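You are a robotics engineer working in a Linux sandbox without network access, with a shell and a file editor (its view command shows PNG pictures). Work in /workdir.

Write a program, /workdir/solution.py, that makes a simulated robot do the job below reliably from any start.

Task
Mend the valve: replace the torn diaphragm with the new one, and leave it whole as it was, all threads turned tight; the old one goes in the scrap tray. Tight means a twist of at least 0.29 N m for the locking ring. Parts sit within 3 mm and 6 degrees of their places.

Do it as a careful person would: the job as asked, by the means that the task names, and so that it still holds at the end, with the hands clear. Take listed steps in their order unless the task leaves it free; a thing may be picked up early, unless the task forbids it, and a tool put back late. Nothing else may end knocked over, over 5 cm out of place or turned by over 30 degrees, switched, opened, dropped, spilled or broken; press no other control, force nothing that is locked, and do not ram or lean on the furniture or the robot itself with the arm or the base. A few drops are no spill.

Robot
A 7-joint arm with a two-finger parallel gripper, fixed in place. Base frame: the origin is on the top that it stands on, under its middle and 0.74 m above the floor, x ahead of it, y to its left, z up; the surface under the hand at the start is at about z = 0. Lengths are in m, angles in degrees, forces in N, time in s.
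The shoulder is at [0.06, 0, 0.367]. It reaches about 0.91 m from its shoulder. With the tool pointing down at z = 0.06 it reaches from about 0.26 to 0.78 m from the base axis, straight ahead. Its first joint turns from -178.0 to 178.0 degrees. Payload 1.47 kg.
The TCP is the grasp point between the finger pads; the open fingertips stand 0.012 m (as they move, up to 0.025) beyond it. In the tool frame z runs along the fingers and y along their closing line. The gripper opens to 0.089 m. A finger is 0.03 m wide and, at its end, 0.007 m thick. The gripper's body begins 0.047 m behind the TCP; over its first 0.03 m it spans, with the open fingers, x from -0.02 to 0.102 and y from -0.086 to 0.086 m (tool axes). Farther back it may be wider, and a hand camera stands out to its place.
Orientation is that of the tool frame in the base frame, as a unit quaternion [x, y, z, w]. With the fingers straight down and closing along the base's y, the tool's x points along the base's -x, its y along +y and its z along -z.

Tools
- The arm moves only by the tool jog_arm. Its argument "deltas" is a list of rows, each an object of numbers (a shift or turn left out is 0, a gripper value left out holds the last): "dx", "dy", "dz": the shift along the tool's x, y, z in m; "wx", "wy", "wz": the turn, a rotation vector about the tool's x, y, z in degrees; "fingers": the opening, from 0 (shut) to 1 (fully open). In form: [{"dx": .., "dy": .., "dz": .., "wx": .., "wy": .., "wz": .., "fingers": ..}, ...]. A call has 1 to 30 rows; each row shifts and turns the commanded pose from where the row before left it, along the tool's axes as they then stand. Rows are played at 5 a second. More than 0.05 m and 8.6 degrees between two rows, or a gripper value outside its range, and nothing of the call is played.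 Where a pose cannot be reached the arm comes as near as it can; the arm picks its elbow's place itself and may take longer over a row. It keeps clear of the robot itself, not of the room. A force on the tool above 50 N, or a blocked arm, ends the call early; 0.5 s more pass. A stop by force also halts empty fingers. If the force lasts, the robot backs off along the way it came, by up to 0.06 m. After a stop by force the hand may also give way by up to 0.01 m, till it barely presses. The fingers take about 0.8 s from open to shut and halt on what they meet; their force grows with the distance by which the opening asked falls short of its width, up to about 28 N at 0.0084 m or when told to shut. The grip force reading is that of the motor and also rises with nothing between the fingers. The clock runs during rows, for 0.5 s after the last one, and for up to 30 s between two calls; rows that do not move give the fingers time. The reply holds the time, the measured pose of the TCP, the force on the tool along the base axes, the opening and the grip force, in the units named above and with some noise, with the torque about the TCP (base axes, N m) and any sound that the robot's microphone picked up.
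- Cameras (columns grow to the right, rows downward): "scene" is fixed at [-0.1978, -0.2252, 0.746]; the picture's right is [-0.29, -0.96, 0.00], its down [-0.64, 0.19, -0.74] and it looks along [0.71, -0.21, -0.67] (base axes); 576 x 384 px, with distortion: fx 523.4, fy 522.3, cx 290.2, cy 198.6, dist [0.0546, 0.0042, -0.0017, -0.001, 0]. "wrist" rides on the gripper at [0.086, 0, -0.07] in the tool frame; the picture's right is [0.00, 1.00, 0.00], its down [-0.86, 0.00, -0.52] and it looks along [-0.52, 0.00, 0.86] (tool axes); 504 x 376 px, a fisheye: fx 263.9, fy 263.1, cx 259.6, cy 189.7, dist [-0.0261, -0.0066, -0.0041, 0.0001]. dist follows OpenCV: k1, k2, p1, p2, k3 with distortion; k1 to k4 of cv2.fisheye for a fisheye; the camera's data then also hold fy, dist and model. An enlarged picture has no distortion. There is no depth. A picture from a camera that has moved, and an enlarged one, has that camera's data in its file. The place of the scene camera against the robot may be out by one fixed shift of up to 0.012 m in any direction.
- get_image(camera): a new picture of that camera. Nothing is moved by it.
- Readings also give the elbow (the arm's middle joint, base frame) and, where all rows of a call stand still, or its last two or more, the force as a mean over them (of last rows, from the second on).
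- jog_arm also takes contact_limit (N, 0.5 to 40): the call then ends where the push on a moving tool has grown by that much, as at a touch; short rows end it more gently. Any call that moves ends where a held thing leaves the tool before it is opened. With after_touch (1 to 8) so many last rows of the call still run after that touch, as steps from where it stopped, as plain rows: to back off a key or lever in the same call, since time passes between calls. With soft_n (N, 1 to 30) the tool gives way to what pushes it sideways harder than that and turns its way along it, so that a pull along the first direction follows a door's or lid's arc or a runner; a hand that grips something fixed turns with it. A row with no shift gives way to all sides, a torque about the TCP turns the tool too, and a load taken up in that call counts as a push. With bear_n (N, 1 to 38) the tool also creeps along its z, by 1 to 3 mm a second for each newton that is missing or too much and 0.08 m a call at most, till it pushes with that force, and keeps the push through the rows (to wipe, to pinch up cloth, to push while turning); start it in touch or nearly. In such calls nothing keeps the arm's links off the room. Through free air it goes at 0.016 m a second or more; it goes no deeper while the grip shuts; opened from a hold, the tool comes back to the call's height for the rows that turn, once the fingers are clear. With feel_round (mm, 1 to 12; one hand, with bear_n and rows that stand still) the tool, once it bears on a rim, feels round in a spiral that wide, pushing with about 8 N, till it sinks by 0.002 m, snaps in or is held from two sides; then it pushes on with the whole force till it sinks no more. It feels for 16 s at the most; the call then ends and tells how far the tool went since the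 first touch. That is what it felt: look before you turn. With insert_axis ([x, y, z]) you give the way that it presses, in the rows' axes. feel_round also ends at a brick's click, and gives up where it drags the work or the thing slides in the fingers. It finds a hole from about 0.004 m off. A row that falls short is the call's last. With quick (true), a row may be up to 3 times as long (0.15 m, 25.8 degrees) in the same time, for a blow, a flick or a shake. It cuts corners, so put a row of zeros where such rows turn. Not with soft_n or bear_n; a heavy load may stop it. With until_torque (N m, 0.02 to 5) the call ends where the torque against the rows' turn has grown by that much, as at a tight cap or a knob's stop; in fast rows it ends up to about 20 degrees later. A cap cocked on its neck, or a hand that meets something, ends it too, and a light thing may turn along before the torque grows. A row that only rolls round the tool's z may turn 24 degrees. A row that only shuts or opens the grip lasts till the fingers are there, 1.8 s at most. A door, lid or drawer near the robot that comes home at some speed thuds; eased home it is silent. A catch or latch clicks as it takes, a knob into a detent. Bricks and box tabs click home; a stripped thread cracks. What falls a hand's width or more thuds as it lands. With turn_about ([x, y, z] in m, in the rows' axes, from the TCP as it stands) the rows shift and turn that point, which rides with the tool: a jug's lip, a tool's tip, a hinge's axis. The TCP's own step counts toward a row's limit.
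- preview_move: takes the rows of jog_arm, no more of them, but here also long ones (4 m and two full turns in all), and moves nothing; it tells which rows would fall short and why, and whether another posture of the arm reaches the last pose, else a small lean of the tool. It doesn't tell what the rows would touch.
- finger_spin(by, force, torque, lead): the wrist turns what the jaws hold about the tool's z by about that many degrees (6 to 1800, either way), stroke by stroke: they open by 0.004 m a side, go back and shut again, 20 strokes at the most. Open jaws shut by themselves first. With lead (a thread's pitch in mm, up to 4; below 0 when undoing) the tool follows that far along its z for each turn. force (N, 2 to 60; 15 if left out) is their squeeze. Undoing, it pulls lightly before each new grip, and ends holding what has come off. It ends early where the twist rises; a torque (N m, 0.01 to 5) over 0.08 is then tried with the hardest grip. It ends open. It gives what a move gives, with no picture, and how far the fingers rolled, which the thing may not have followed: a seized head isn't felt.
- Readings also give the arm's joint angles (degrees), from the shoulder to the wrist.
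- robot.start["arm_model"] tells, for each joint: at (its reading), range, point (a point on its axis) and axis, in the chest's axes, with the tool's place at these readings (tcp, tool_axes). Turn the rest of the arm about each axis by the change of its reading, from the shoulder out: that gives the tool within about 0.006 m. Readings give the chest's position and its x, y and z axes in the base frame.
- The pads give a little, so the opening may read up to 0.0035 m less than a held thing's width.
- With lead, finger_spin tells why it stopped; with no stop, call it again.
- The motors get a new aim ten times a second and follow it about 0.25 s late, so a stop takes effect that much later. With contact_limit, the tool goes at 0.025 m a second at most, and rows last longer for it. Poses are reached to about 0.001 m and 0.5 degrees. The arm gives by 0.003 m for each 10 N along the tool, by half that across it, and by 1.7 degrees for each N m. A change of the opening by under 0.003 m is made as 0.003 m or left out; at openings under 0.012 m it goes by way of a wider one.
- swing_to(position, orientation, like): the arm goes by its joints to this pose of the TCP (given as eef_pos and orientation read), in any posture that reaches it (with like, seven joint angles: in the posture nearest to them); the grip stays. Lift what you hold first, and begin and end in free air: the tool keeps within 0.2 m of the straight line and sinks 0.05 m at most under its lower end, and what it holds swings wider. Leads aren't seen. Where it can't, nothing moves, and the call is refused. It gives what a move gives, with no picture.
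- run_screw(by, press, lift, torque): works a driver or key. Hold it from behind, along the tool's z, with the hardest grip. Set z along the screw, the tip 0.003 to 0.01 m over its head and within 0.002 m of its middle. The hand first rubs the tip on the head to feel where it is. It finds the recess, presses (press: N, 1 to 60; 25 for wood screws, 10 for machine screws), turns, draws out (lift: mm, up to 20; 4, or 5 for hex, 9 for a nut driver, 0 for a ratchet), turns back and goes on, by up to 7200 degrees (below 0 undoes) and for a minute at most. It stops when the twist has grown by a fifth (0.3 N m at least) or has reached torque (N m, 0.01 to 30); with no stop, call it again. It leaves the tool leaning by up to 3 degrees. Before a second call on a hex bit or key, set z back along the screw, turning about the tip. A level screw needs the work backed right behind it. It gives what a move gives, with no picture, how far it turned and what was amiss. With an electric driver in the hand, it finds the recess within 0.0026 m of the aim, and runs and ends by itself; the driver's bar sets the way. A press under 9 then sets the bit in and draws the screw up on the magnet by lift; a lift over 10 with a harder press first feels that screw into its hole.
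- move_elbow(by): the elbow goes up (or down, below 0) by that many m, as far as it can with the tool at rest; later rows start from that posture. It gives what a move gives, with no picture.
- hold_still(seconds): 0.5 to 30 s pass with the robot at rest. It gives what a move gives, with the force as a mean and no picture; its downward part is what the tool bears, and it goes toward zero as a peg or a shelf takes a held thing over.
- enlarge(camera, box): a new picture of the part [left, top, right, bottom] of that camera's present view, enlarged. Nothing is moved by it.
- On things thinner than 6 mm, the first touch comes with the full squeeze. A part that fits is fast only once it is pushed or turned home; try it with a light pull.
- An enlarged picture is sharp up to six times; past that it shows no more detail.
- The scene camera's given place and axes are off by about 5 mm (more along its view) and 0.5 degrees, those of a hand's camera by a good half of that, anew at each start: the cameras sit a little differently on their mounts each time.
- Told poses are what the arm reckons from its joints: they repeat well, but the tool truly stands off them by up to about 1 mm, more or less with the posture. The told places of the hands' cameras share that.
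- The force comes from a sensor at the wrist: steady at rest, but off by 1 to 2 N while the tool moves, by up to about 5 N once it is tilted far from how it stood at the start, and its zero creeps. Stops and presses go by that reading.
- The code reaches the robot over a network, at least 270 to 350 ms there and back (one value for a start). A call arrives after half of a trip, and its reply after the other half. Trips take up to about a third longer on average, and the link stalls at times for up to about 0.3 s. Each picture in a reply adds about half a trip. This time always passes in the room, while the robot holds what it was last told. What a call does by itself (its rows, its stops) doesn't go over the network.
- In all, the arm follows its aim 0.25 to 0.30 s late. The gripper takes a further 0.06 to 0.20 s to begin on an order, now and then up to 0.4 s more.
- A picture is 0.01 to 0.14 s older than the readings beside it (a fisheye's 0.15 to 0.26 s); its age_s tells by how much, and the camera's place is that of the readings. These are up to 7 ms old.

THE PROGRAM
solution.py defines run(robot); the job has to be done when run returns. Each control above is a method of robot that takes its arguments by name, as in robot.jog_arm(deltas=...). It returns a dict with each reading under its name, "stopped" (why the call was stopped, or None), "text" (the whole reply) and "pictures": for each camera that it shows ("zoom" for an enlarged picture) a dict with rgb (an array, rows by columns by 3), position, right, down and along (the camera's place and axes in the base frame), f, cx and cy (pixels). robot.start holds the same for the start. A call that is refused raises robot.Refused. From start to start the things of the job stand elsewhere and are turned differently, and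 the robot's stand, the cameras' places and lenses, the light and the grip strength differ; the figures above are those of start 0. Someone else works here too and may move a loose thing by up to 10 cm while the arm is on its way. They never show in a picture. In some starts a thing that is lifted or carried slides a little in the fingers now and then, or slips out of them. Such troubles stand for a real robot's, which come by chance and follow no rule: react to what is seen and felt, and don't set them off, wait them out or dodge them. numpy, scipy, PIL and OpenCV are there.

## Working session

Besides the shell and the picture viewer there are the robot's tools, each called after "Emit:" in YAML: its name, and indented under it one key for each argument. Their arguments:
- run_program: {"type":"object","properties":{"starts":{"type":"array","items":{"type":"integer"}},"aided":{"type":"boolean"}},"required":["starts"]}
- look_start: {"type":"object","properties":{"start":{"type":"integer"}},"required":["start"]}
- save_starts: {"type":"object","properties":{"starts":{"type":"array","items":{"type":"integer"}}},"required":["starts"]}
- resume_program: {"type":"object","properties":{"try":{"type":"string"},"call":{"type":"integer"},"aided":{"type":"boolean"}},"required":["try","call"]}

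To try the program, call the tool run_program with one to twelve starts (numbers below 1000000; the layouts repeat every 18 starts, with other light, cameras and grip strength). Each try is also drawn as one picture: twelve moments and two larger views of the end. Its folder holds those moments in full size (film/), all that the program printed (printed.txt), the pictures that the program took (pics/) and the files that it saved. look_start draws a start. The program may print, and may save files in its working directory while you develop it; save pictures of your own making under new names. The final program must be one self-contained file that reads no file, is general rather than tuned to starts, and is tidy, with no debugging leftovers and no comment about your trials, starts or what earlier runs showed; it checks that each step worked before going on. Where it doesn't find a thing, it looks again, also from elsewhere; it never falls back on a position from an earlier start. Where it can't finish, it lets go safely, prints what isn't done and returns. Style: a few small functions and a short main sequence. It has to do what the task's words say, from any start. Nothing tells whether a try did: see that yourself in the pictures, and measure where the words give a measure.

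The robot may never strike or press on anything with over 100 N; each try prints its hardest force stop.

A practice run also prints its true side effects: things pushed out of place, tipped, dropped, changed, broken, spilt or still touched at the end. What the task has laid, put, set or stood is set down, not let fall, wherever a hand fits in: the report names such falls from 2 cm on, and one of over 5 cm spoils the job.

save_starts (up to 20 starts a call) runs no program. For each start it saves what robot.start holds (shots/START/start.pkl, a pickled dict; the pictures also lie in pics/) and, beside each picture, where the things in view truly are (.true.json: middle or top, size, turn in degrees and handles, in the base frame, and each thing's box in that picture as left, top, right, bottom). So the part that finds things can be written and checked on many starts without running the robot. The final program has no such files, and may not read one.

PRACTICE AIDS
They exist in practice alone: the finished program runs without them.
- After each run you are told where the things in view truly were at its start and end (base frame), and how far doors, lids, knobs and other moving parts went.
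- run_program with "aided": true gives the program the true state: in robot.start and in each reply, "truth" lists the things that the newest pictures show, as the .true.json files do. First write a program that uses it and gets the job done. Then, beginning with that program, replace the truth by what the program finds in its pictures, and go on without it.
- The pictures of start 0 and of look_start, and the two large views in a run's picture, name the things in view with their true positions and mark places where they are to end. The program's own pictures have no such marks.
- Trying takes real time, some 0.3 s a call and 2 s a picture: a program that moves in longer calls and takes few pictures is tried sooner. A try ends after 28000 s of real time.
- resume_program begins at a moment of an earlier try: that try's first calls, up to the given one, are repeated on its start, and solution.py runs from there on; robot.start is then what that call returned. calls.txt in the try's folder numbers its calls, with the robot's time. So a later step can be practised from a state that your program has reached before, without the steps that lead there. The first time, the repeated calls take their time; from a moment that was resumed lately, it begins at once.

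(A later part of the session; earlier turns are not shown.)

```bash
cd /workdir; for s in 128 115 127 121; do echo "== $s"; grep -E "INJECT|TROUBLE|MOVED|SEE.*search" runs/022_start$s/log.txt | grep -v "guesses<" | sed -E 's/dguess \[[^]]*\] //' | cut -c1-150 | awk '/SEE/{if($7<0.45){n++; next}} {print} END{print n" weak SEEs"}' | head -42; done
```

```text
== 128
INJECT locking ring row 9 of 11
TROUBLE 93 the locking ring slipped out of the fingers
  SEE #109 locking ring search<uncover share 0.59 at [333.3 -408.1 28.7] tilt 90.0 err [-34.7 44.0 16.7] ttilt 0
  SEE #121 locking ring search<uncover share 0.61 at [285.3 -171.3 28.4] tilt 90.0 err [-82.7 280.8 16.4] ttilt 0
  SEE #145 locking ring search<uncover share 0.45 at [523.2 -440.0 27.9] tilt 93.6 err [152.0 9.6 15.2] ttilt 0
  SEE #149 locking ring search<uncover share 0.53 at [539.3 -456.9 27.5] tilt 89.7 err [156.5 13.6 15.6] ttilt 0
  SEE #154 locking ring search<uncover share 0.60 at [733.3 -164.3 28.8] tilt 90.1 err [363.1 285.8 16.8] ttilt 0
  SEE #161 locking ring search<uncover share 0.49 at [675.0 -100.2 28.1] tilt 89.8 err [307.8 352.8 16.2] ttilt 0
  SEE #163 locking ring search<uncover share 0.61 at [692.0 -117.6 27.0] tilt 90.1 err [305.2 349.4 15.0] ttilt 0
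TROUBLE 166 the locking ring cannot be found
  SEE #175 locking ring search<uncover share 0.46 at [555.2 -321.7 28.7] tilt 90.0 err [185.0 128.4 16.7] ttilt 0
  SEE #180 locking ring search<uncover share 0.57 at [333.1 -407.6 28.7] tilt 90.0 err [-34.9 44.5 16.7] ttilt 0
  SEE #192 locking ring search<uncover share 0.61 at [285.5 -169.8 28.2] tilt 90.0 err [-82.5 282.3 16.2] ttilt 0
  SEE #220 locking ring search<uncover share 0.45 at [524.4 -439.3 27.6] tilt 93.8 err [153.1 10.2 14.8] ttilt 0
  SEE #222 locking ring search<uncover share 0.52 at [540.2 -456.3 27.5] tilt 89.5 err [157.4 14.2 15.7] ttilt 0
  SEE #224 locking ring search<uncover share 0.66 at [523.1 -465.9 28.5] tilt 89.5 err [140.2 4.6 16.6] ttilt 0
  SEE #227 locking ring search<uncover share 0.67 at [523.5 -465.5 28.6] tilt 91.8 err [140.7 5.0 16.3] ttilt 0
      MOVED scrap tray [556.0 -521.0 1.0]->[545.0 -532.0 1.0] tilt 0
TROUBLE 233 the fingers missed the toppled locking ring
      MOVED scrap tray [545.0 -532.0 1.0]->[549.0 -529.0 1.0] tilt 0
  SEE #241 locking ring search<uncover share 0.70 at [375.3 -459.8 0.2] tilt 0.7 err [-1.6 0.2 0.2] ttilt 0
  SEE #244 locking ring search<uncover share 0.70 at [375.3 -459.7 -0.4] tilt 0.3 err [-1.7 0.3 -0.4] ttilt 0
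TROUBLE 260 the arm was stopped: stopped in row 4: the force on the tool passed its limit at 50 N (the readings are from after the stop); the commande
28 weak SEEs
== 115
INJECT valve spring row 4 of 7
TROUBLE 172 the valve spring slipped out of the fingers
TROUBLE 270 the valve spring cannot be found
TROUBLE 341 the valve spring cannot be found
TROUBLE 434 the valve spring cannot be found
63 weak SEEs
== 127
INJECT valve bonnet row 4 of 6
TROUBLE 131 the valve bonnet slipped out of the fingers
  SEE #138 valve bonnet search<uncover share 0.69 at [238.2 -82.0 -0.1] tilt 0.1 err [1.1 -0.0 -0.6] ttilt 0
  SEE #141 valve bonnet search<uncover share 0.72 at [238.0 -81.7 -0.1] tilt 0.2 err [1.0 0.3 -0.6] ttilt 0
INJECT valve spring row 1 of 8
TROUBLE 187 the valve spring slipped out of the fingers
TROUBLE 285 the valve spring cannot be found
  SEE #292 valve spring search<uncover share 0.48 at [579.7 -420.3 11.9] tilt 85.4 err [108.3 -162.7 0.5] ttilt 90
  SEE #340 valve spring search<uncover share 0.50 at [682.3 -388.7 12.3] tilt 87.8 err [211.0 -131.2 0.5] ttilt 90
  SEE #354 valve spring search<uncover share 0.47 at [817.3 -267.3 11.9] tilt 87.0 err [355.4 0.3 0.3] ttilt 90
TROUBLE 357 the valve spring cannot be found
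  SEE #425 valve spring search<uncover share 0.49 at [684.5 -391.4 12.3] tilt 87.7 err [213.1 -133.9 0.6] ttilt 90
  SEE #435 valve spring search<uncover share 0.52 at [833.1 -261.7 12.4] tilt 92.9 err [363.1 -5.4 0.0] ttilt 90
TROUBLE 442 the valve spring cannot be found
63 weak SEEs
== 121
INJECT valve spring row 6 of 9
TROUBLE 155 the valve spring slipped out of the fingers
  SEE #165 valve spring search<uncover share 0.60 at [331.3 -391.3 -0.0] tilt 0.0 err [1.3 0.7 -0.0] ttilt 0
  SEE #168 valve spring search<uncover share 0.64 at [331.0 -391.3 -0.1] tilt 0.0 err [1.0 0.7 -0.1] ttilt 0
      MOVED valve spring [330.0 -392.0 0.0]->[326.0 -372.0 0.0] tilt 0
      MOVED valve spring [326.0 -372.0 0.0]->[327.0 -375.0 0.0] tilt 0
      MOVED valve spring [327.0 -375.0 0.0]->[327.0 -381.0 0.0] tilt 0
      MOVED valve spring [327.0 -381.0 0.0]->[328.0 -384.0 0.0] tilt 0
      MOVED valve spring [328.0 -385.0 0.0]->[329.0 -392.0 0.0] tilt 0
  SEE #210 valve spring search<set_down share 0.58 at [345.2 -445.7 -0.0] tilt 0.0 err [1.2 1.3 -0.0] ttilt 0
  SEE #213 valve spring search<set_down share 0.56 at [345.4 -445.9 0.0] tilt 0.0 err [1.4 1.1 0.0] ttilt 0
INJECT support plate row 5 of 9
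TROUBLE 228 the support plate slipped out of the fingers
  SEE #236 support plate search<uncover share 0.85 at [166.4 -401.7 0.1] tilt 0.2 err [1.4 0.3 0.1] ttilt 0
  SEE #239 support plate search<uncover share 0.74 at [166.5 -401.4 0.4] tilt 0.3 err [1.5 0.6 0.4] ttilt 0
      MOVED support plate [165.0 -402.0 0.0]->[162.0 -378.0 0.0] tilt 0
      MOVED support plate [162.0 -378.0 0.0]->[164.0 -385.0 0.0] tilt 0
      MOVED support plate [164.0 -385.0 0.0]->[166.0 -389.0 0.0] tilt 0
      MOVED support plate [167.0 -391.0 0.0]->[172.0 -396.0 0.0] tilt 0
TROUBLE 265 something is in the way of the support plate
      MOVED support plate [385.0 -513.0 3.0]->[385.0 -513.0 0.0] tilt 0
INJECT torn diaphragm row 1 of 9
TROUBLE 290 the torn diaphragm slipped out of the fingers
  SEE #312 torn diaphragm search<uncover share 0.48 at [465.7 -321.8 17.6] tilt 123.8 err [87.2 -97.3 0.5] ttilt 131
  SEE #336 torn diaphragm search<uncover share 0.45 at [359.8 -73.7 19.0] tilt 132.1 err [-17.4 138.0 0.6] ttilt 131
  SEE #350 torn diaphragm search<uncover share 0.72 at [379.1 -211.8 18.1] tilt 131.5 err [0.7 1.1 -0.2] ttilt 131
  SEE #353 torn diaphragm search<uncover share 0.74 at [378.9 -211.6 19.0] tilt 131.6 err [0.4 1.3 0.6] ttilt 131
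TROUBLE 358 the fingers cannot get round the toppled torn diaphragm
  SEE #365 torn diaphragm search<uncover share 0.75 at [378.9 -211.7 18.5] tilt 131.7 err [0.4 1.2 0.2] ttilt 131
  SEE #368 torn diaphragm search<uncover share 0.70 at [379.1 -211.9 18.5] tilt 131.6 err [0.6 1.0 0.2] ttilt 131
      MOVED torn diaphragm [372.0 -218.0 0.0]->[372.0 -218.0 128.0] tilt 131
      MOVED torn diaphragm [372.0 -218.0 128.0]->[316.0 -575.0 123.0] tilt 157
      MOVED torn diaphragm [316.0 -575.0 123.0]->[316.0 -575.0 84.0] tilt 157
      MOVED torn diaphragm [316.0 -575.0 84.0]->[326.0 -593.0 91.0] tilt 149
      MOVED torn diaphragm [326.0 -593.0 91.0]->[357.0 -643.0 0.0] tilt 0
TROUBLE 379 the arm was stopped: stopped in row 15: the held thing left the tool; the commanded pose is now the measured one
  SEE #394 torn diaphragm search<uncover share 0.73 at [358.5 -642.8 0.9] tilt 0.3 err [1.4 0.3 0.9] ttilt 0
  SEE #397 torn diaphragm search<uncover share 0.72 at [358.4 -643.1 1.1] tilt 0.2 err [1.4 -0.1 1.1] ttilt 0
      MOVED torn diaphragm [357.0 -643.0 0.0]->[349.0 -632.0 0.0] tilt 0
      MOVED torn diaphragm [353.0 -636.0 0.0]->[358.0 -643.0 0.0] tilt 0
  SEE #442 torn diaphragm search<set_down share 0.80 at [513.6 -351.6 3.9] tilt 0.3 err [0.6 1.4 -0.1] ttilt 0
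  SEE #445 torn diaphragm search<set_down share 0.86 at [513.5 -351.6 4.7] tilt 0.2 err [0.4 1.4 0.7] ttilt 0
```

```bash
cd /workdir && wc -l my/core.py && sed -n 1,330p my/core.py
```

```text
966 my/core.py
"""Mend the valve: take it apart, scrap the torn diaphragm, and rebuild it round the new one.

All parts are round. They are located by drawing their known shapes onto the edges in the hand
camera's pictures. Lengths are in m and angles in degrees, unless a comment says otherwise.
"""
from dataclasses import dataclass

import cv2
import numpy as np
from scipy.optimize import least_squares
from scipy.spatial.transform import Rotation as Rot

MM = 0.001
UP = np.array([0.0, 0.0, 1.0])
FLAT = np.array([1.0, 1.0, 0.0])


class Trouble(Exception):
    """A step did not work."""


# ---------------------------------------------------------------- geometry

def unit(v):
    return v / np.maximum(np.linalg.norm(v, axis=-1, keepdims=True), 1e-12)


def apart(a, b):
    """The level distance between points."""
    return np.linalg.norm((a - b) * FLAT, axis=-1)


def heading(angle):
    return np.stack([np.cos(np.radians(angle)), np.sin(np.radians(angle)), 0.0 * angle], -1)


def bearing(v):
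    return np.degrees(np.arctan2(v[1], v[0]))


def grid(half, step):
    """A level square of points round the origin."""
    s = np.arange(-round(half / step), round(half / step) + 1) * step
    return np.dstack([*np.meshgrid(s, s), np.zeros((len(s), len(s)))])


class Pose:
    """The place of a part's foot, or of the TCP, and how it is turned."""

    def __init__(self, pos, rot=Rot.identity()):
        self.pos, self.rot = np.array(pos, float), rot
        self.axis = rot.apply(UP)
        self.tilt = np.degrees(np.arccos(np.clip(self.axis[2], -1, 1)))

    def world(self, points):
        return points @ self.rot.as_matrix().T + self.pos

    def local(self, points):
        return (points - self.pos) @ self.rot.as_matrix()

    def __mul__(self, other):
        return Pose(self.world(other.pos), self.rot * other.rot)

    def inv(self):
        return Pose(self.local(np.zeros(3)), self.rot.inv())


# ---------------------------------------------------------------- shapes

class Turned:
    """A body of revolution, given by closed sections of (radius, height) in mm."""
    vagueness = 0.003   # by what share it may look larger or smaller than it is
    shows_tilt = True   # whether its outline tells a small tilt
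    proof = 0.55        # the share of its outline that a picture must bear out

    def __init__(self, *sections):
        self.sections = [np.array(s) * MM for s in sections]
        r, z = self.corners = np.vstack(self.sections).T
        self.radius, self.height, self.waist = r.max(), z.max(), z[r == r.max()].mean()
        solid = np.zeros((700, 400), np.uint8)
        for section in self.sections:
            cv2.fillPoly(solid, [np.round(section * 1e4 + [0, 100]).astype(np.int32)], 1)
        self.solid = cv2.erode(solid, np.ones((5, 5))) > 0

    def holds(self, p):
        r = np.minimum(np.hypot(p[..., 0], p[..., 1]) * 1e4, 399)
        return self.solid[np.clip(p[..., 2] * 1e4 + 100, 0, 699).astype(int), r.astype(int)]

    def resting(self, spot, tilt, towards):
        """Its pose on the table with its axis tilted towards a bearing."""
        (r, z), rot = self.corners, Rot.from_rotvec(tilt * heading(towards + 90), degrees=True)
        lowest = np.min(z * np.cos(np.radians(tilt)) - r * np.sin(np.radians(tilt)))
        return Pose(spot - lowest * UP, rot)

    def edges(self, eye, gap):
        """Points and directions along the rims, and along the flanks' outlines as seen from eye."""
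        points, along = [], []
        for section in self.sections:
            for (r, z), (r1, z1) in zip(section, np.roll(section, -1, 0)):
                out = heading(np.linspace(0, 360, int(2 * np.pi * r / gap), endpoint=False))
                points.append(r * out + z * UP)
                along.append(np.cross(UP, out))
                if min(r, r1) > 0 and abs(z1 - z) > gap:
                    cos = (r + (r1 - r) * (eye[2] - z) / (z1 - z)) / apart(eye, 0)
                    share = np.arange(gap / 2, abs(z1 - z), gap)[:, None] / abs(z1 - z)
                    for side in (-1, 1) if abs(cos) < 1 else ():
                        out = heading(bearing(eye) + side * np.degrees(np.arccos(cos)))
                        flank = (r1 - r) * out + (z1 - z) * UP
                        points.append(r * out + z * UP + share * flank)
                        along.append(0 * share + unit(flank))
        return np.vstack(points), np.vstack(along)


class Coil(Turned):
    """A coil spring, sizes in mm: a tube that shows its two flat end turns, and from the side all four."""
    vagueness, shows_tilt, proof = 0.03, False, 0.45

    def __init__(self, radius, wire, height):
        inner, outer = radius - 0.6 * wire, radius + 0.6 * wire
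        super().__init__([(inner, wire), (outer, wire), (outer, height - wire), (inner, height - wire)])
        self.mid, self.wire = radius * MM, wire * MM
        self.radius, self.height = self.mid + self.wire, height * MM

    def edges(self, eye, gap):
        turn = self.mid * heading(np.arange(0, 360, np.degrees(gap / self.mid)))
        count = 2 if abs(eye[2]) > apart(eye, 0) else 4
        line = np.vstack([turn + z * UP for z in np.linspace(self.wire, self.height - self.wire, count)])
        along = unit(np.cross(UP, line))
        side = self.wire * unit(np.cross(along, line - eye))
        return np.vstack([line + side, line - side]), np.vstack([along, along])


class Squeezed:
    """A soft shape, narrowed along its y by the fingers."""
    vagueness, shows_tilt = 0.03, True

    def __init__(self, shape, factor):
        self.shape, self.scale = shape, np.array([1, factor, 1])

    def holds(self, p):
        return self.shape.holds(p / self.scale)

    def edges(self, eye, gap):
        points, along = self.shape.edges(eye / self.scale, gap)
        return points * self.scale, unit(along * self.scale)


class Jaws:
    """The two fingers at some opening, in the tool's frame."""

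    def __init__(self, opening):
        self.opening = opening
        self.tip = np.interp(opening, [0, 0.018, 0.04, 0.062, 0.089], [0.025, 0.0257, 0.0247, 0.021, 0.0125])

    def holds(self, p):
        beside, behind = abs(p[..., 1]) - self.opening / 2, self.tip - p[..., 2]
        return (abs(p[..., 0]) < 0.015) & (behind > 0) & (beside > 0) & (beside < 0.008 + 0.008 * (behind > 0.016))


@dataclass(eq=False)
class Part:
    name: str
    shape: Turned
    width: float    # between the fingers that hold it
    opening: float  # of the fingers that go round it
    tips: float     # height of the fingertips over its foot
    seat: float     # height of its foot over the valve's seat, when fitted
    mouth: float    # that height where it begins to go on
    toppled: tuple  # the tilts at which it may lie after a fall


def raised(section, by):
    return [(r, z + by) for r, z in section]


DIAPHRAGM_SECTION = [(0, 0), (19.3, 0), (20.55, 1), (20.55, 4), (6, 4), (6, 20.5), (4.5, 22), (0, 22)]
PLATE_SECTION = [(6.3, 0), (19.45, 0), (19.45, 3), (9, 3), (9, 14), (6.3, 14)]
RING_SECTION = [(27, 0), (28.5, 0), (28.5, 23), (27.5, 24), (20.9, 24), (20.9, 15), (27, 15)]
BONNET_SECTION = [(0, 0), (25.35, 0), (25.35, 5), (20, 5), (19, 17), (16, 20), (12.95, 20), (12.95, 25.5),
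                  (12.95, 33.9), (12.95, 39.4), (11.45, 41), (5, 41), (1.9, 41), (0, 41)]
BODY = Turned([(0, -4), (25.3, -4), (25.3, 6), (22.4, 6), (21.4, 5), (21.4, 0), (9, 0), (6.9, 0), (0, 0)])
WHOLE_VALVE = Turned(raised(BONNET_SECTION, 6), raised(RING_SECTION, -4))

TORN = Part('torn diaphragm', Turned(DIAPHRAGM_SECTION), 0.010, 0.028, 0.009, 0.0, 0.006, (131,))
NEW = Part('new diaphragm', Turned(DIAPHRAGM_SECTION), 0.010, 0.028, 0.009, 0.0, 0.006, (131,))
PLATE = Part('support plate', Turned(PLATE_SECTION), 0.018, 0.032, 0.005, 0.004, 0.022, (133, 180))
SPRING = Part('valve spring', Coil(11.25, 0.8, 14), 0.0248, 0.038, 0.002, 0.007, 0.020, (90,))
BONNET = Part('valve bonnet', Turned(BONNET_SECTION), 0.026, 0.044, 0.021, 0.006, 0.022, (110,))
RING = Part('locking ring', Turned(RING_SECTION), 0.0595, 0.076, 0.002, -0.004, 0.012, (90, 180))

# What each part has to be centred on as it goes in; None is the valve's body.
GUIDES = {NEW: [None], PLATE: [NEW], SPRING: [NEW, PLATE], BONNET: [None], RING: [None, BONNET]}

STEM = 0.012
SEAT_HEIGHT = 0.066     # of the valve's seat over the table
PIPE_HEIGHT = 0.042     # of the pipe's axis
THREAD, PITCH = 0.006, 0.0025
TIGHT = 0.4             # N m, with a margin over the 0.29 asked
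TRAY_SIZE, TRAY_RIM, TRAY_FLOOR = np.array([0.10, 0.13]), 0.024, 0.004
TOPPLED = 20            # the tilt from which a part has to be stood up before it can be taken
LOOKOUT = 0.34          # a height of the TCP that clears all that stands on the table


# ---------------------------------------------------------------- seeing

class View:
    """A picture with its camera; mount is the camera's shift and turn (rad) off its told place."""

    def __init__(self, picture, mount=np.zeros(6)):
        self.picture = picture
        axes = np.array([picture['right'], picture['down'], picture['along']]).T
        self.eye = picture['position'] + axes @ mount[:3]
        self.axes = axes @ Rot.from_rotvec(mount[3:]).as_matrix()
        self.rgb = cv2.GaussianBlur(picture['rgb'].astype(np.float32), (0, 0), 0.8)

    def project(self, points):
        lens, q = self.picture, (points - self.eye) @ self.axes
        xy = q[..., :2] / np.maximum(q[..., 2:], MM)
        if lens.get('model') == 'fisheye':
            angle = np.arctan(np.linalg.norm(xy, axis=-1, keepdims=True))
            xy = unit(xy) * angle * np.polyval([*lens['dist'][::-1], 1], angle ** 2)
        return (xy * [lens['f'], lens.get('fy', lens['f'])] + [lens['cx'], lens['cy']]).astype(np.float32)

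    def sample(self, points, image=None):
        """The colours at a table of points; black outside the picture."""
        return cv2.remap(self.rgb if image is None else image, self.project(points), None, cv2.INTER_LINEAR)

    def shows(self, points):
        uv = self.project(points)
        return ((uv > 2) & (uv < np.array(self.rgb.shape[1::-1]) - 3)).all(-1)

    def pixel(self, point):
        """The size of a pixel at that point."""
        side = unit(np.cross(self.axes[:, 1], point - self.eye))
        return MM / np.linalg.norm(self.project(point + MM * side) - self.project(point))

    def edge_map(self, blur):
        """The edges' directions as doubled angles, about 1 long on any clear edge."""
        gx, gy = (cv2.Sobel(self.rgb, cv2.CV_32F, *order, scale=1 / 8) for order in ((1, 0), (0, 1)))
        noise = (0.03 * (self.rgb.mean(2) + 40)) ** 2
        doubled = np.dstack([(gx * gx - gy * gy).sum(2), (2 * gx * gy).sum(2)])
        return cv2.GaussianBlur(doubled / ((gx * gx + gy * gy).sum(2) + noise)[..., None], (0, 0), blur)


def outline(view, shape, pose, others, gap):
    """The shape's edges that neither it nor the other (shape, pose) pairs hide from the camera."""
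    points, along = shape.edges(pose.local(view.eye), gap)
    points, along = pose.world(points), pose.rot.apply(along)
    rays = points[:, None] + unit(view.eye - points)[:, None] * np.arange(0.4, 60, 0.7)[:, None] * MM
    seen = np.ones(len(points), bool)
    for solid, place in [(shape, pose), *others]:
        seen &= ~solid.holds(place.local(rays)).any(1)
    return points[seen], along[seen]


def match(view, edge_map, shape, pose, shifts, others=()):
    """How well the shape's outline runs along the picture's edges at each shift from the pose."""
    points, along = outline(view, shape, pose, others, 3 * MM)
    if len(points) < 10:
        return np.zeros(len(shifts))
    u, v = unit(view.project(points + MM * along) - view.project(points)).T
    return (view.sample(points + shifts[:, None], edge_map) * np.c_[v * v - u * u, -2 * u * v]).sum(2).mean(1)


def nearest_edges(view, points, along, reach):
    """For each outline point: the way across it, how far that way the picture has an edge, and how clear."""
    across = unit(np.cross(along, points - view.eye))
    step = 0.7 * view.pixel(points.mean(0))
    s = np.arange(-int(reach / step) - 2, int(reach / step) + 3) * step
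    line = points[:, None] + across[:, None] * s[:, None]
    colour = np.mean([view.sample(line + along[:, None] * step * k) for k in (-2, 0, 2)], 0)
    slope = np.linalg.norm(colour[:, 2:] - colour[:, :-2], axis=2)
    before, peak, after, s = slope[:, :-2], slope[:, 1:-1], slope[:, 2:], s[2:-2]
    contrast = peak / (colour[:, 2:-2].mean(2) + 40)
    contrast *= (peak >= before) & (peak > after) & (contrast > 0.03) & view.shows(points)[:, None]
    best = np.arange(len(points)), (np.minimum(contrast, 0.3) ** 0.7 * np.exp(-(s / reach) ** 2)).argmax(1)
    nudge = (after - before)[best] / np.maximum(2 * (2 * peak - before - after)[best], 1e-6)
    return across, s[best[1]] + step * np.clip(nudge, -1, 1), np.minimum(contrast[best] / 0.1, 1)


def locate(view, shape, guess, side, rise, tilt, others=()):
    """Draw the shape's outline onto the picture's edges, from a guess that may be out by about side,
    rise and tilt. Returns the pose and the share of its outline that the picture bears out."""
    tilt = np.radians(tilt if shape.shows_tilt or guess.tilt > TOPPLED else 0.1)
    doubt = np.array([side, side, rise, tilt, tilt, shape.vagueness])
    scale = max(MM, 3 * view.pixel(guess.pos))
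    levels = np.arange(-int(rise / scale), int(rise / scale) + 1)[:, None] * 2 * scale * UP
    shifts = (grid(2 * side, scale / 2).reshape(-1, 1, 3) + levels).reshape(-1, 3)
    scores = match(view, view.edge_map(0.3 * scale / view.pixel(guess.pos)), shape, guess, shifts, others)
    moved = np.r_[shifts[np.argmax(scores - 0.004 * ((shifts / doubt[:3]) ** 2).sum(1))], 0, 0, 0]
    for reach in scale * np.array([1.3, 1.0, 0.7, 0.5, 0.4]):
        pose = Pose(guess.pos + moved[:3], guess.rot * Rot.from_rotvec([*moved[3:5], 0]))
        points, along = outline(view, shape, pose, others, 1.2 * MM)
        if len(points) < 20:
            return pose, 0.0
        across, offset, clear = nearest_edges(view, points, along, reach)
        swell = (across * (points - points.mean(0))).sum(1)
        slopes = np.c_[across, guess.rot.inv().apply(np.cross(points - pose.pos, across))[:, :2], swell]
        wanted = offset + slopes[:, :5] @ moved[:5]
        for _ in range(5):
            weight = clear / (1 + (2 * (wanted - slopes @ moved) / reach) ** 2) ** 2
            pull = slopes.T * weight * 300 / len(points) / reach ** 2
            moved = np.linalg.solve(pull @ slopes + np.diag(doubt ** -2), pull @ wanted)
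    pose = Pose(guess.pos + moved[:3], guess.rot * Rot.from_rotvec([*moved[3:5], 0]))
    return pose, np.mean(clear * (abs(wanted - slopes @ moved) < reach / 2))


def candidates(view, shape, rests, half):
    """Poses of the shape in a square round each of the poses in which it may rest, the likeliest first."""
    tile, found = 0.06, []
    shifts = grid(tile / 2, 2 * MM).reshape(-1, 3)
    edge_map = view.edge_map(max(MM / view.pixel(rests[0].pos), 0.3))
    for rest in rests:
        for middle in filter(view.shows, rest.pos + grid(half, tile).reshape(-1, 3)):
            scores = match(view, edge_map, shape, Pose(middle, rest.rot), shifts)
            found.append((scores.max(), Pose(middle + shifts[scores.argmax()], rest.rot)))
    return [pose for _, pose in sorted(found, key=lambda entry: -entry[0])]


def right_colour(view, part, pose):
    """The two diaphragms have one shape, but only the new one has a blue stem."""
    red, _, blue = np.median(view.sample(pose.world(grid(2 * MM, MM) + 0.02 * UP)), (0, 1))
    return part not in (NEW, TORN) or (blue > 1.4 * red) == (part is NEW)


def find_tray(view, near):
    """The red tray's middle, with x along its short side; None if the picture doesn't show it."""
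    step = 2 * MM
    cells = grid(0.45, step) + near * FLAT + TRAY_RIM / 2 * UP
    red, green, blue = np.moveaxis(view.sample(cells), 2, 0)
```

```bash
cd /workdir && sed -n 330,640p my/core.py
```

```text
    red, green, blue = np.moveaxis(view.sample(cells), 2, 0)
    mask = ((red > 2 * green + 5) & (red > 1.6 * blue)).astype(np.uint8)
    mask = cv2.morphologyEx(mask, cv2.MORPH_OPEN, np.ones((3, 3)))
    for contour in cv2.findContours(mask, cv2.RETR_EXTERNAL, cv2.CHAIN_APPROX_SIMPLE)[0]:
        (x, y), size, angle = cv2.minAreaRect(contour)
        if (abs(np.sort(size) * step - TRAY_SIZE) < 0.018).all():
            middle = (cells[0, 0] + [x * step, y * step, 0]) * FLAT + TRAY_FLOOR * UP
            return Pose(middle, Rot.from_euler('z', angle + 90 * (size[0] > size[1]), degrees=True))


def pipe_bearing(view, valve):
    """The direction through the valve in which the picture has a white line on a darker ground."""
    angles = np.arange(0.0, 180.0)
    lengths = np.r_[np.arange(-0.1, -0.055, 0.004), np.arange(0.055, 0.1, 0.004)]
    lines = valve * FLAT + PIPE_HEIGHT * UP + heading(angles)[:, None] * lengths[:, None]
    white = [view.sample(lines + heading(angles + 90)[:, None] * side).min(2).mean(1) for side in (-0.02, 0, 0.02)]
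    return angles[np.argmax(2 * white[1] - white[0] - white[2])]


def clutter(view, spot):
    """The share of the table round a spot that doesn't look bare."""
    colour = view.sample(spot + grid(0.04, 0.004)) + 10
    table = np.median(view.rgb, (0, 1)) + 10
    shade = np.log(colour / table)
    stained = np.ptp(shade, axis=2) > 0.25
    edged = np.hypot(*np.gradient(shade.mean(2))) > 0.08
    return np.mean(stained | edged | (shade.mean(2) < -0.8))


# ---------------------------------------------------------------- the arm

def pointing_down(yaw, point):
    """The tool's turn for working at a point: straight down, or leaning out where that is too far."""
    lean = np.clip((apart(point, 0) - 0.745) / 0.27, 0, 0.5) * unit(np.cross(point, UP))
    return Rot.from_rotvec(lean) * Rot.from_euler('z', yaw, degrees=True) * Rot.from_quat([0, 1, 0, 0])


def pitch(angle):
    """A turn of the hand about its closing line, which raises the camera."""
    return Rot.from_euler('y', angle, degrees=True)


class Arm:
    """The robot's controls, in the base frame."""

    def __init__(self, robot):
        self.robot, self.reply = robot, robot.start
        self.aim = self.start = self.tool
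        self.mount = np.zeros(6)
        self.held = self.lost_at = None

    @property
    def tool(self):
        return Pose(self.reply['eef_pos'], Rot.from_quat(self.reply['orientation']))

    @property
    def width(self):
        return self.reply['gripper_width']

    def jog(self, rows, **options):
        """Play rows. True if a guard among the options stopped them."""
        self.reply = self.robot.jog_arm(deltas=rows, **options)
        stopped = self.reply['stopped']
        if stopped or 'bear_n' in options:
            turned = 'bear_n' in options or any(row.get('wz') for row in rows)
            self.aim = Pose(self.tool.pos, self.tool.rot if turned else self.aim.rot)
        if self.held and abs(self.width - self.held.width) > 0.004:
            part, self.held, self.lost_at = self.held, None, self.tool.pos
            raise Trouble(f'the {part.name} slipped out of the fingers')
        if stopped and 'asked' not in stopped:
            raise Trouble(f'the arm was stopped: {stopped}')
        return bool(stopped)

    def move(self, pos=None, rot=None, step=0.03, turn=8, **guard):
        """Go straight to a pose. True if a guard stopped the move."""
        goal = Pose(self.aim.pos if pos is None else pos, self.aim.rot if rot is None else rot)
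        shift, twist = goal.pos - self.aim.pos, (self.aim.rot.inv() * goal.rot).as_rotvec(degrees=True)
        count = int(np.ceil(max(np.linalg.norm(shift) / step, np.linalg.norm(twist) / turn) - 1e-3))
        twist = np.where(abs(twist) < 1e-3, 0, twist)
        rows = []
        for i in range(count):
            now = self.aim.rot * Rot.from_rotvec(twist * i / count, degrees=True)
            values = np.r_[now.inv().apply(shift), twist] / count
            rows.append(dict(zip(('dx', 'dy', 'dz', 'wx', 'wy', 'wz'), values.tolist())))
        self.aim = goal
        return any(self.jog(rows[i:i + 30], **guard) for i in range(0, count, 30))

    def settle(self, pos, within=0.4 * MM):
        """Go to a point, and take out what the joints' play leaves over."""
        self.move(pos)
        for _ in range(6):
            error = pos - self.tool.pos
            if apart(error, 0) < within and abs(error[2]) < MM:
                break
            self.move(self.aim.pos + 0.6 * error, step=0.01)

    def lower_to(self, height, step=2 * MM, force=3):
        """Go straight down to a height. True if the tool touched something on the way."""
        return self.move(self.aim.pos + (height - self.tool.pos[2]) * UP, step=step, contact_limit=force)

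    def rise_to(self, height):
        if height > self.aim.pos[2] + MM:
            self.move(self.aim.pos * FLAT + height * UP, step=0.01 if self.held else 0.02)

    def fingers(self, opening):
        if opening:
            self.held = None
        self.jog([{'fingers': opening / 0.089}])

    def swing(self, pos, yaw):
        """Go to a place high over the table in a relaxed posture."""
        self.rise_to(LOOKOUT)
        roll = (bearing(pos) - yaw) % 360 - 180
        self.reply = self.robot.swing_to(position=pos.tolist(), orientation=pointing_down(yaw, pos).as_quat().tolist(),
                                         like=[float(bearing(pos)), 0, 0, 110, 0, 70, float(roll)])
        self.aim = self.tool

    def picture(self):
        return View(self.robot.get_image(camera='wrist')['pictures']['wrist'], self.mount)

    def zoom(self, point, half):
        """An enlarged picture of what lies within half of a point, taken with the hand camera at rest."""
        lens = self.robot.start['pictures']['wrist']
        size = np.array(lens['rgb'].shape[1::-1])
        for _ in range(3):
            self.reply = self.robot.hold_still(seconds=0.5)
            since = self.tool * self.start.inv()
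            axes = {name: since.rot.apply(lens[name]) for name in ('right', 'down', 'along')}
            camera = View({**lens, **axes, 'position': since.world(lens['position'])}, self.mount)
            middle, span = np.clip(camera.project(point), 0, size), max(half / camera.pixel(point), 42)
            box = np.clip([middle - span, middle + span], 0, size).astype(int).ravel().tolist()
            view = View(self.robot.enlarge(camera='wrist', box=box)['pictures']['zoom'], self.mount)
            if np.linalg.norm(view.eye - camera.eye) < 0.5 * MM:
                break
        return view


# ---------------------------------------------------------------- the bench

class Bench:
    """What is known of the things on the table, and how to get about among them."""

    def __init__(self, robot):
        self.arm = Arm(robot)
        self.valve = self.tray = self.overview = None
        self.yaw = 0.0          # the hand's usual turn, with its camera on the valve's open side
        self.places = {}        # the last known pose of each part that is neither held nor lost
        self.in_hand = None     # the held part's pose in the tool's frame
        self.shunned = []       # spots on the table where something was in the way

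    def in_valve(self, part):
        return part in self.places and apart(self.places[part].pos, self.valve) < 0.02

    def in_tray(self, pose):
        return (abs(self.tray.local(pose.pos)[:2]) < TRAY_SIZE / 2 - 0.015).all()

    def obstacles(self, but=None):
        """Upright cylinders round all that is known to stand about: (middle of the top, radius)."""
        foot = self.valve * FLAT
        things = [(self.valve + BODY.height * UP, BODY.radius)]
        things += [(foot + s * heading(self.yaw + 90) + top * UP, radius)
                   for s in np.arange(-0.11, 0.12, 0.02) for top, radius in ((0.02, 0.045), (0.062, 0.022))]
        things += [(self.tray.world(np.array([x, y, TRAY_RIM])), 0.022)
                   for x in (-0.03, 0, 0.03) for y in (-0.045, -0.015, 0.015, 0.045)]
        things += [(pose.pos + part.shape.height * UP, part.shape.radius)
                   for part, pose in self.places.items() if part is not but]
        return things

    def travel(self, pos, rot):
        """Go to a pose, over all that is known to stand about. True if the hand met something on the way down."""
        arm = self.arm
        arm.rise_to(pos[2])
        if apart(pos, arm.aim.pos) > 0.01 or (rot * arm.aim.rot.inv()).magnitude() > 0.1:
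            hanging = self.in_hand.pos[2] if arm.held else Jaws(arm.width).tip
            arm.rise_to(max(top[2] for top, _ in self.obstacles()) + hanging + 0.015)
        arm.move(pos * FLAT + arm.aim.pos[2] * UP, rot)
        return arm.move(pos, step=0.01, contact_limit=5)

    def room(self, part, hand, opening):
        """How far the open hand at a pose stays clear of all but the part; 6 mm count as plenty."""
        tops, radii = map(np.array, zip(*self.obstacles(but=part)))
        x, y, z = hand.local(tops).T
        tip = Jaws(opening).tip
        boxes = [(-0.015, 0.015, opening / 2 + 0.01, tip + 0.003), (-0.018, 0.018, opening / 2 + 0.03, tip - 0.025),
                 (-0.025, 0.102, 0.086, -0.047)]
        gaps = [np.maximum(np.hypot(x - np.clip(x, back, front), y - np.clip(y, -side, side)) - radii, z - end)
                for back, front, side, end in boxes]
        return min(np.min(gaps), 0.006)

    def roomiest_turn(self, part, tcp):
        """The turn of the hand nearest to the usual one that leaves it room round a part."""
        turns = [0] if self.in_valve(part) else sorted(range(-45, 136, 15), key=abs)
        return max((pointing_down(self.yaw + turn, tcp) for turn in turns),
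                   key=lambda rot: round(self.room(part, Pose(tcp, rot), part.opening), 3))

    def free_spot(self, nearest=0.34):
        """A bare spot on the table near the valve, on its open side and clear of all else."""
        tops, radii = map(np.array, zip(*self.obstacles(), *[(spot, 0.03) for spot in self.shunned]))
        spots = [spot for spot in self.valve * FLAT + grid(0.36, 0.015).reshape(-1, 3)
                 if (self.valve - spot) @ heading(self.yaw) > 0.12 and nearest < apart(spot, 0) < 0.72
                 and (apart(tops, spot) - radii).min() > 0.065]
        if not spots:
            raise Trouble('there is no room on the table')
        return min(spots, key=lambda spot: apart(spot, self.valve) + 2 * clutter(self.overview, spot))

    def in_the_way(self, part, pose):
        """What may hide a part at a pose from the camera."""
        things = [(BODY, Pose(self.valve))] + [(other.shape, place) for other, place in self.places.items() if other is not part]
        return [(Jaws(self.arm.width), self.arm.tool)] + [thing for thing in things if apart(thing[1].pos, pose.pos) < 0.08]

    def inspect(self, part, guess, side=3 * MM, rise=0.5 * MM, tilt=2):
        """Take a close picture of a part near a guess, and note where it is. None if it isn't there."""
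        view = self.arm.zoom(guess.world(part.shape.height / 2 * UP), part.shape.radius + 0.016)
        pose, share = locate(view, part.shape, guess, side, rise, tilt, self.in_the_way(part, guess))
        if share > part.shape.proof and right_colour(view, part, pose):
            self.places[part] = pose
            return pose

    def look_from_above(self, point):
        """Take the hand high up, as nearly over a point as it safely goes."""
        pos = point * FLAT - max((point - self.valve) @ heading(self.yaw) - 0.1, 0) * heading(self.yaw)
        pos = unit(pos) * np.clip(apart(pos, 0), 0.33, 0.68) + LOOKOUT * UP
        self.arm.rise_to(LOOKOUT)
        self.arm.move(pos, pointing_down(self.yaw, pos))

    def lookouts(self, around):
        """Look down on one patch of the table after another, round a point."""
        for shift in [0 * UP, *(0.24 * heading(self.yaw + np.array([180.0, 120, -120, 60, -60, 0])))]:
            self.look_from_above(around + shift)
            yield (around + shift) * FLAT

    def guesses(self, part, middle):
        """Where a picture of a patch suggests a part: in the valve, under another part, standing or toppled."""
        view, shape = self.arm.zoom(middle, 0.2), part.shape
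        tops, radii = map(np.array, zip(*self.obstacles()))
        toppled = [shape.resting(middle, tilt, towards) for tilt in part.toppled
                   for towards in np.arange(0.0, 360, 20 if tilt < 180 else 360)]
        guesses = [Pose(self.valve + part.seat * UP)]
        guesses += [Pose(pose.pos * FLAT) for other, pose in self.places.items() if other.seat > part.seat]
        for rests, count in ([Pose(middle)], 4), (toppled, 8):
            guesses += [guess for guess in candidates(view, shape, rests, 0.18)
                        if (apart(tops, guess.pos) > radii).all() or self.in_tray(guess)][:count]
        fits = [locate(view, shape, guess, 3 * MM, MM, 8 if guess.tilt else 1, self.in_the_way(part, guess))
                for guess in guesses if view.shows(guess.pos)]
        return [pose for pose, share in sorted(fits, key=lambda fit: -fit[1])[:3] if share > 0.7 * shape.proof]

    def search(self, part, around):
        """Find a part that isn't where it was expected. It has to show in the same spot from two places."""
        self.arm.lost_at = around
        for middle in self.lookouts(around):
            self.places.pop(part, None)
            for guess in self.guesses(part, middle):
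                first = self.inspect(part, guess, rise=2 * MM, tilt=5)
                if first:
                    self.look_from_above(first.pos - 0.08 * unit(FLAT * (self.arm.tool.pos - first.pos)))
                    second = self.inspect(part, first, rise=2 * MM, tilt=5)
                    if second and apart(first.pos, second.pos) < 4 * MM:
                        return
        self.places.pop(part, None)
        raise Trouble(f'the {part.name} cannot be found')


# ---------------------------------------------------------------- the survey

def find_valve(bench):
    """Find the valve and its open side, and bring the hand over it."""
    arm, pictures = bench.arm, bench.arm.robot.start['pictures']

    def views():
        yield from (View(pictures[camera]) for camera in ('wrist', 'scene'))
        for angle in (0.0, -50.0, 50.0):
            arm.swing(0.42 * heading(angle) + 0.4 * UP, angle + 45)
            yield arm.picture()

    for view in views():
        for guess in candidates(view, WHOLE_VALVE, [Pose([0.4, 0, SEAT_HEIGHT])], 0.54)[:1]:
            pose, share = locate(view, WHOLE_VALVE, guess, 2 * MM, 3 * MM, 0.1)
            if share < 0.42:
                continue
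            yaw = pipe_bearing(view, pose.pos) - 90
            bench.yaw = yaw + 180 * (heading(yaw) @ (pose.pos - pictures['scene']['position']) < 0)
            arm.swing(pose.pos * FLAT - 0.06 * heading(bench.yaw) + 0.4 * UP, bench.yaw)
            bench.overview = arm.picture()
            guess = candidates(bench.overview, WHOLE_VALVE, [pose], 0.06)[0]
            pose, share = locate(arm.zoom(guess.pos + 0.02 * UP, 0.06), WHOLE_VALVE, guess, 4 * MM, 3 * MM, 0.5)
            if share > 0.45:
                bench.valve = pose.pos
                return
    raise Trouble('the valve cannot be found')


def calibrate(bench):
    """Look at the valve from several sides; work out where it is and how the hand camera sits."""
    arm, middle, sightings = bench.arm, 0.03 * UP, []
    for turn, height in ((0, 0.17), (-45, 0.085), (80, 0.085), (0, 0.085)):
        pos = bench.valve + height * UP
        arm.move(pos, pointing_down(bench.yaw + turn, pos), step=0.02)
        view = arm.zoom(bench.valve + 0.02 * UP, 0.05)
        pose, share = locate(view, WHOLE_VALVE, Pose(bench.valve), 4 * MM, 3 * MM, 0.5)
        if share < 0.45:
            raise Trouble('the valve cannot be made out from close by')
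        bench.valve = pose.pos
        sightings.append((view.picture, (pose.world(middle) - view.eye) @ view.axes))

    def misfit(x):
        views = [(View(picture, x[:6]), seen) for picture, seen in sightings]
        errors = [view.eye + view.axes @ seen - middle - [*x[6:], SEAT_HEIGHT] for view, seen in views]
        return np.r_[np.ravel(errors) / (0.2 * MM), x[:3] / (3 * MM), x[3:6] / np.radians(0.3)]
    best = least_squares(misfit, np.r_[arm.mount, bench.valve[:2]], x_scale=MM).x
    arm.mount, bench.valve = best[:6], np.r_[best[6:], SEAT_HEIGHT]
```

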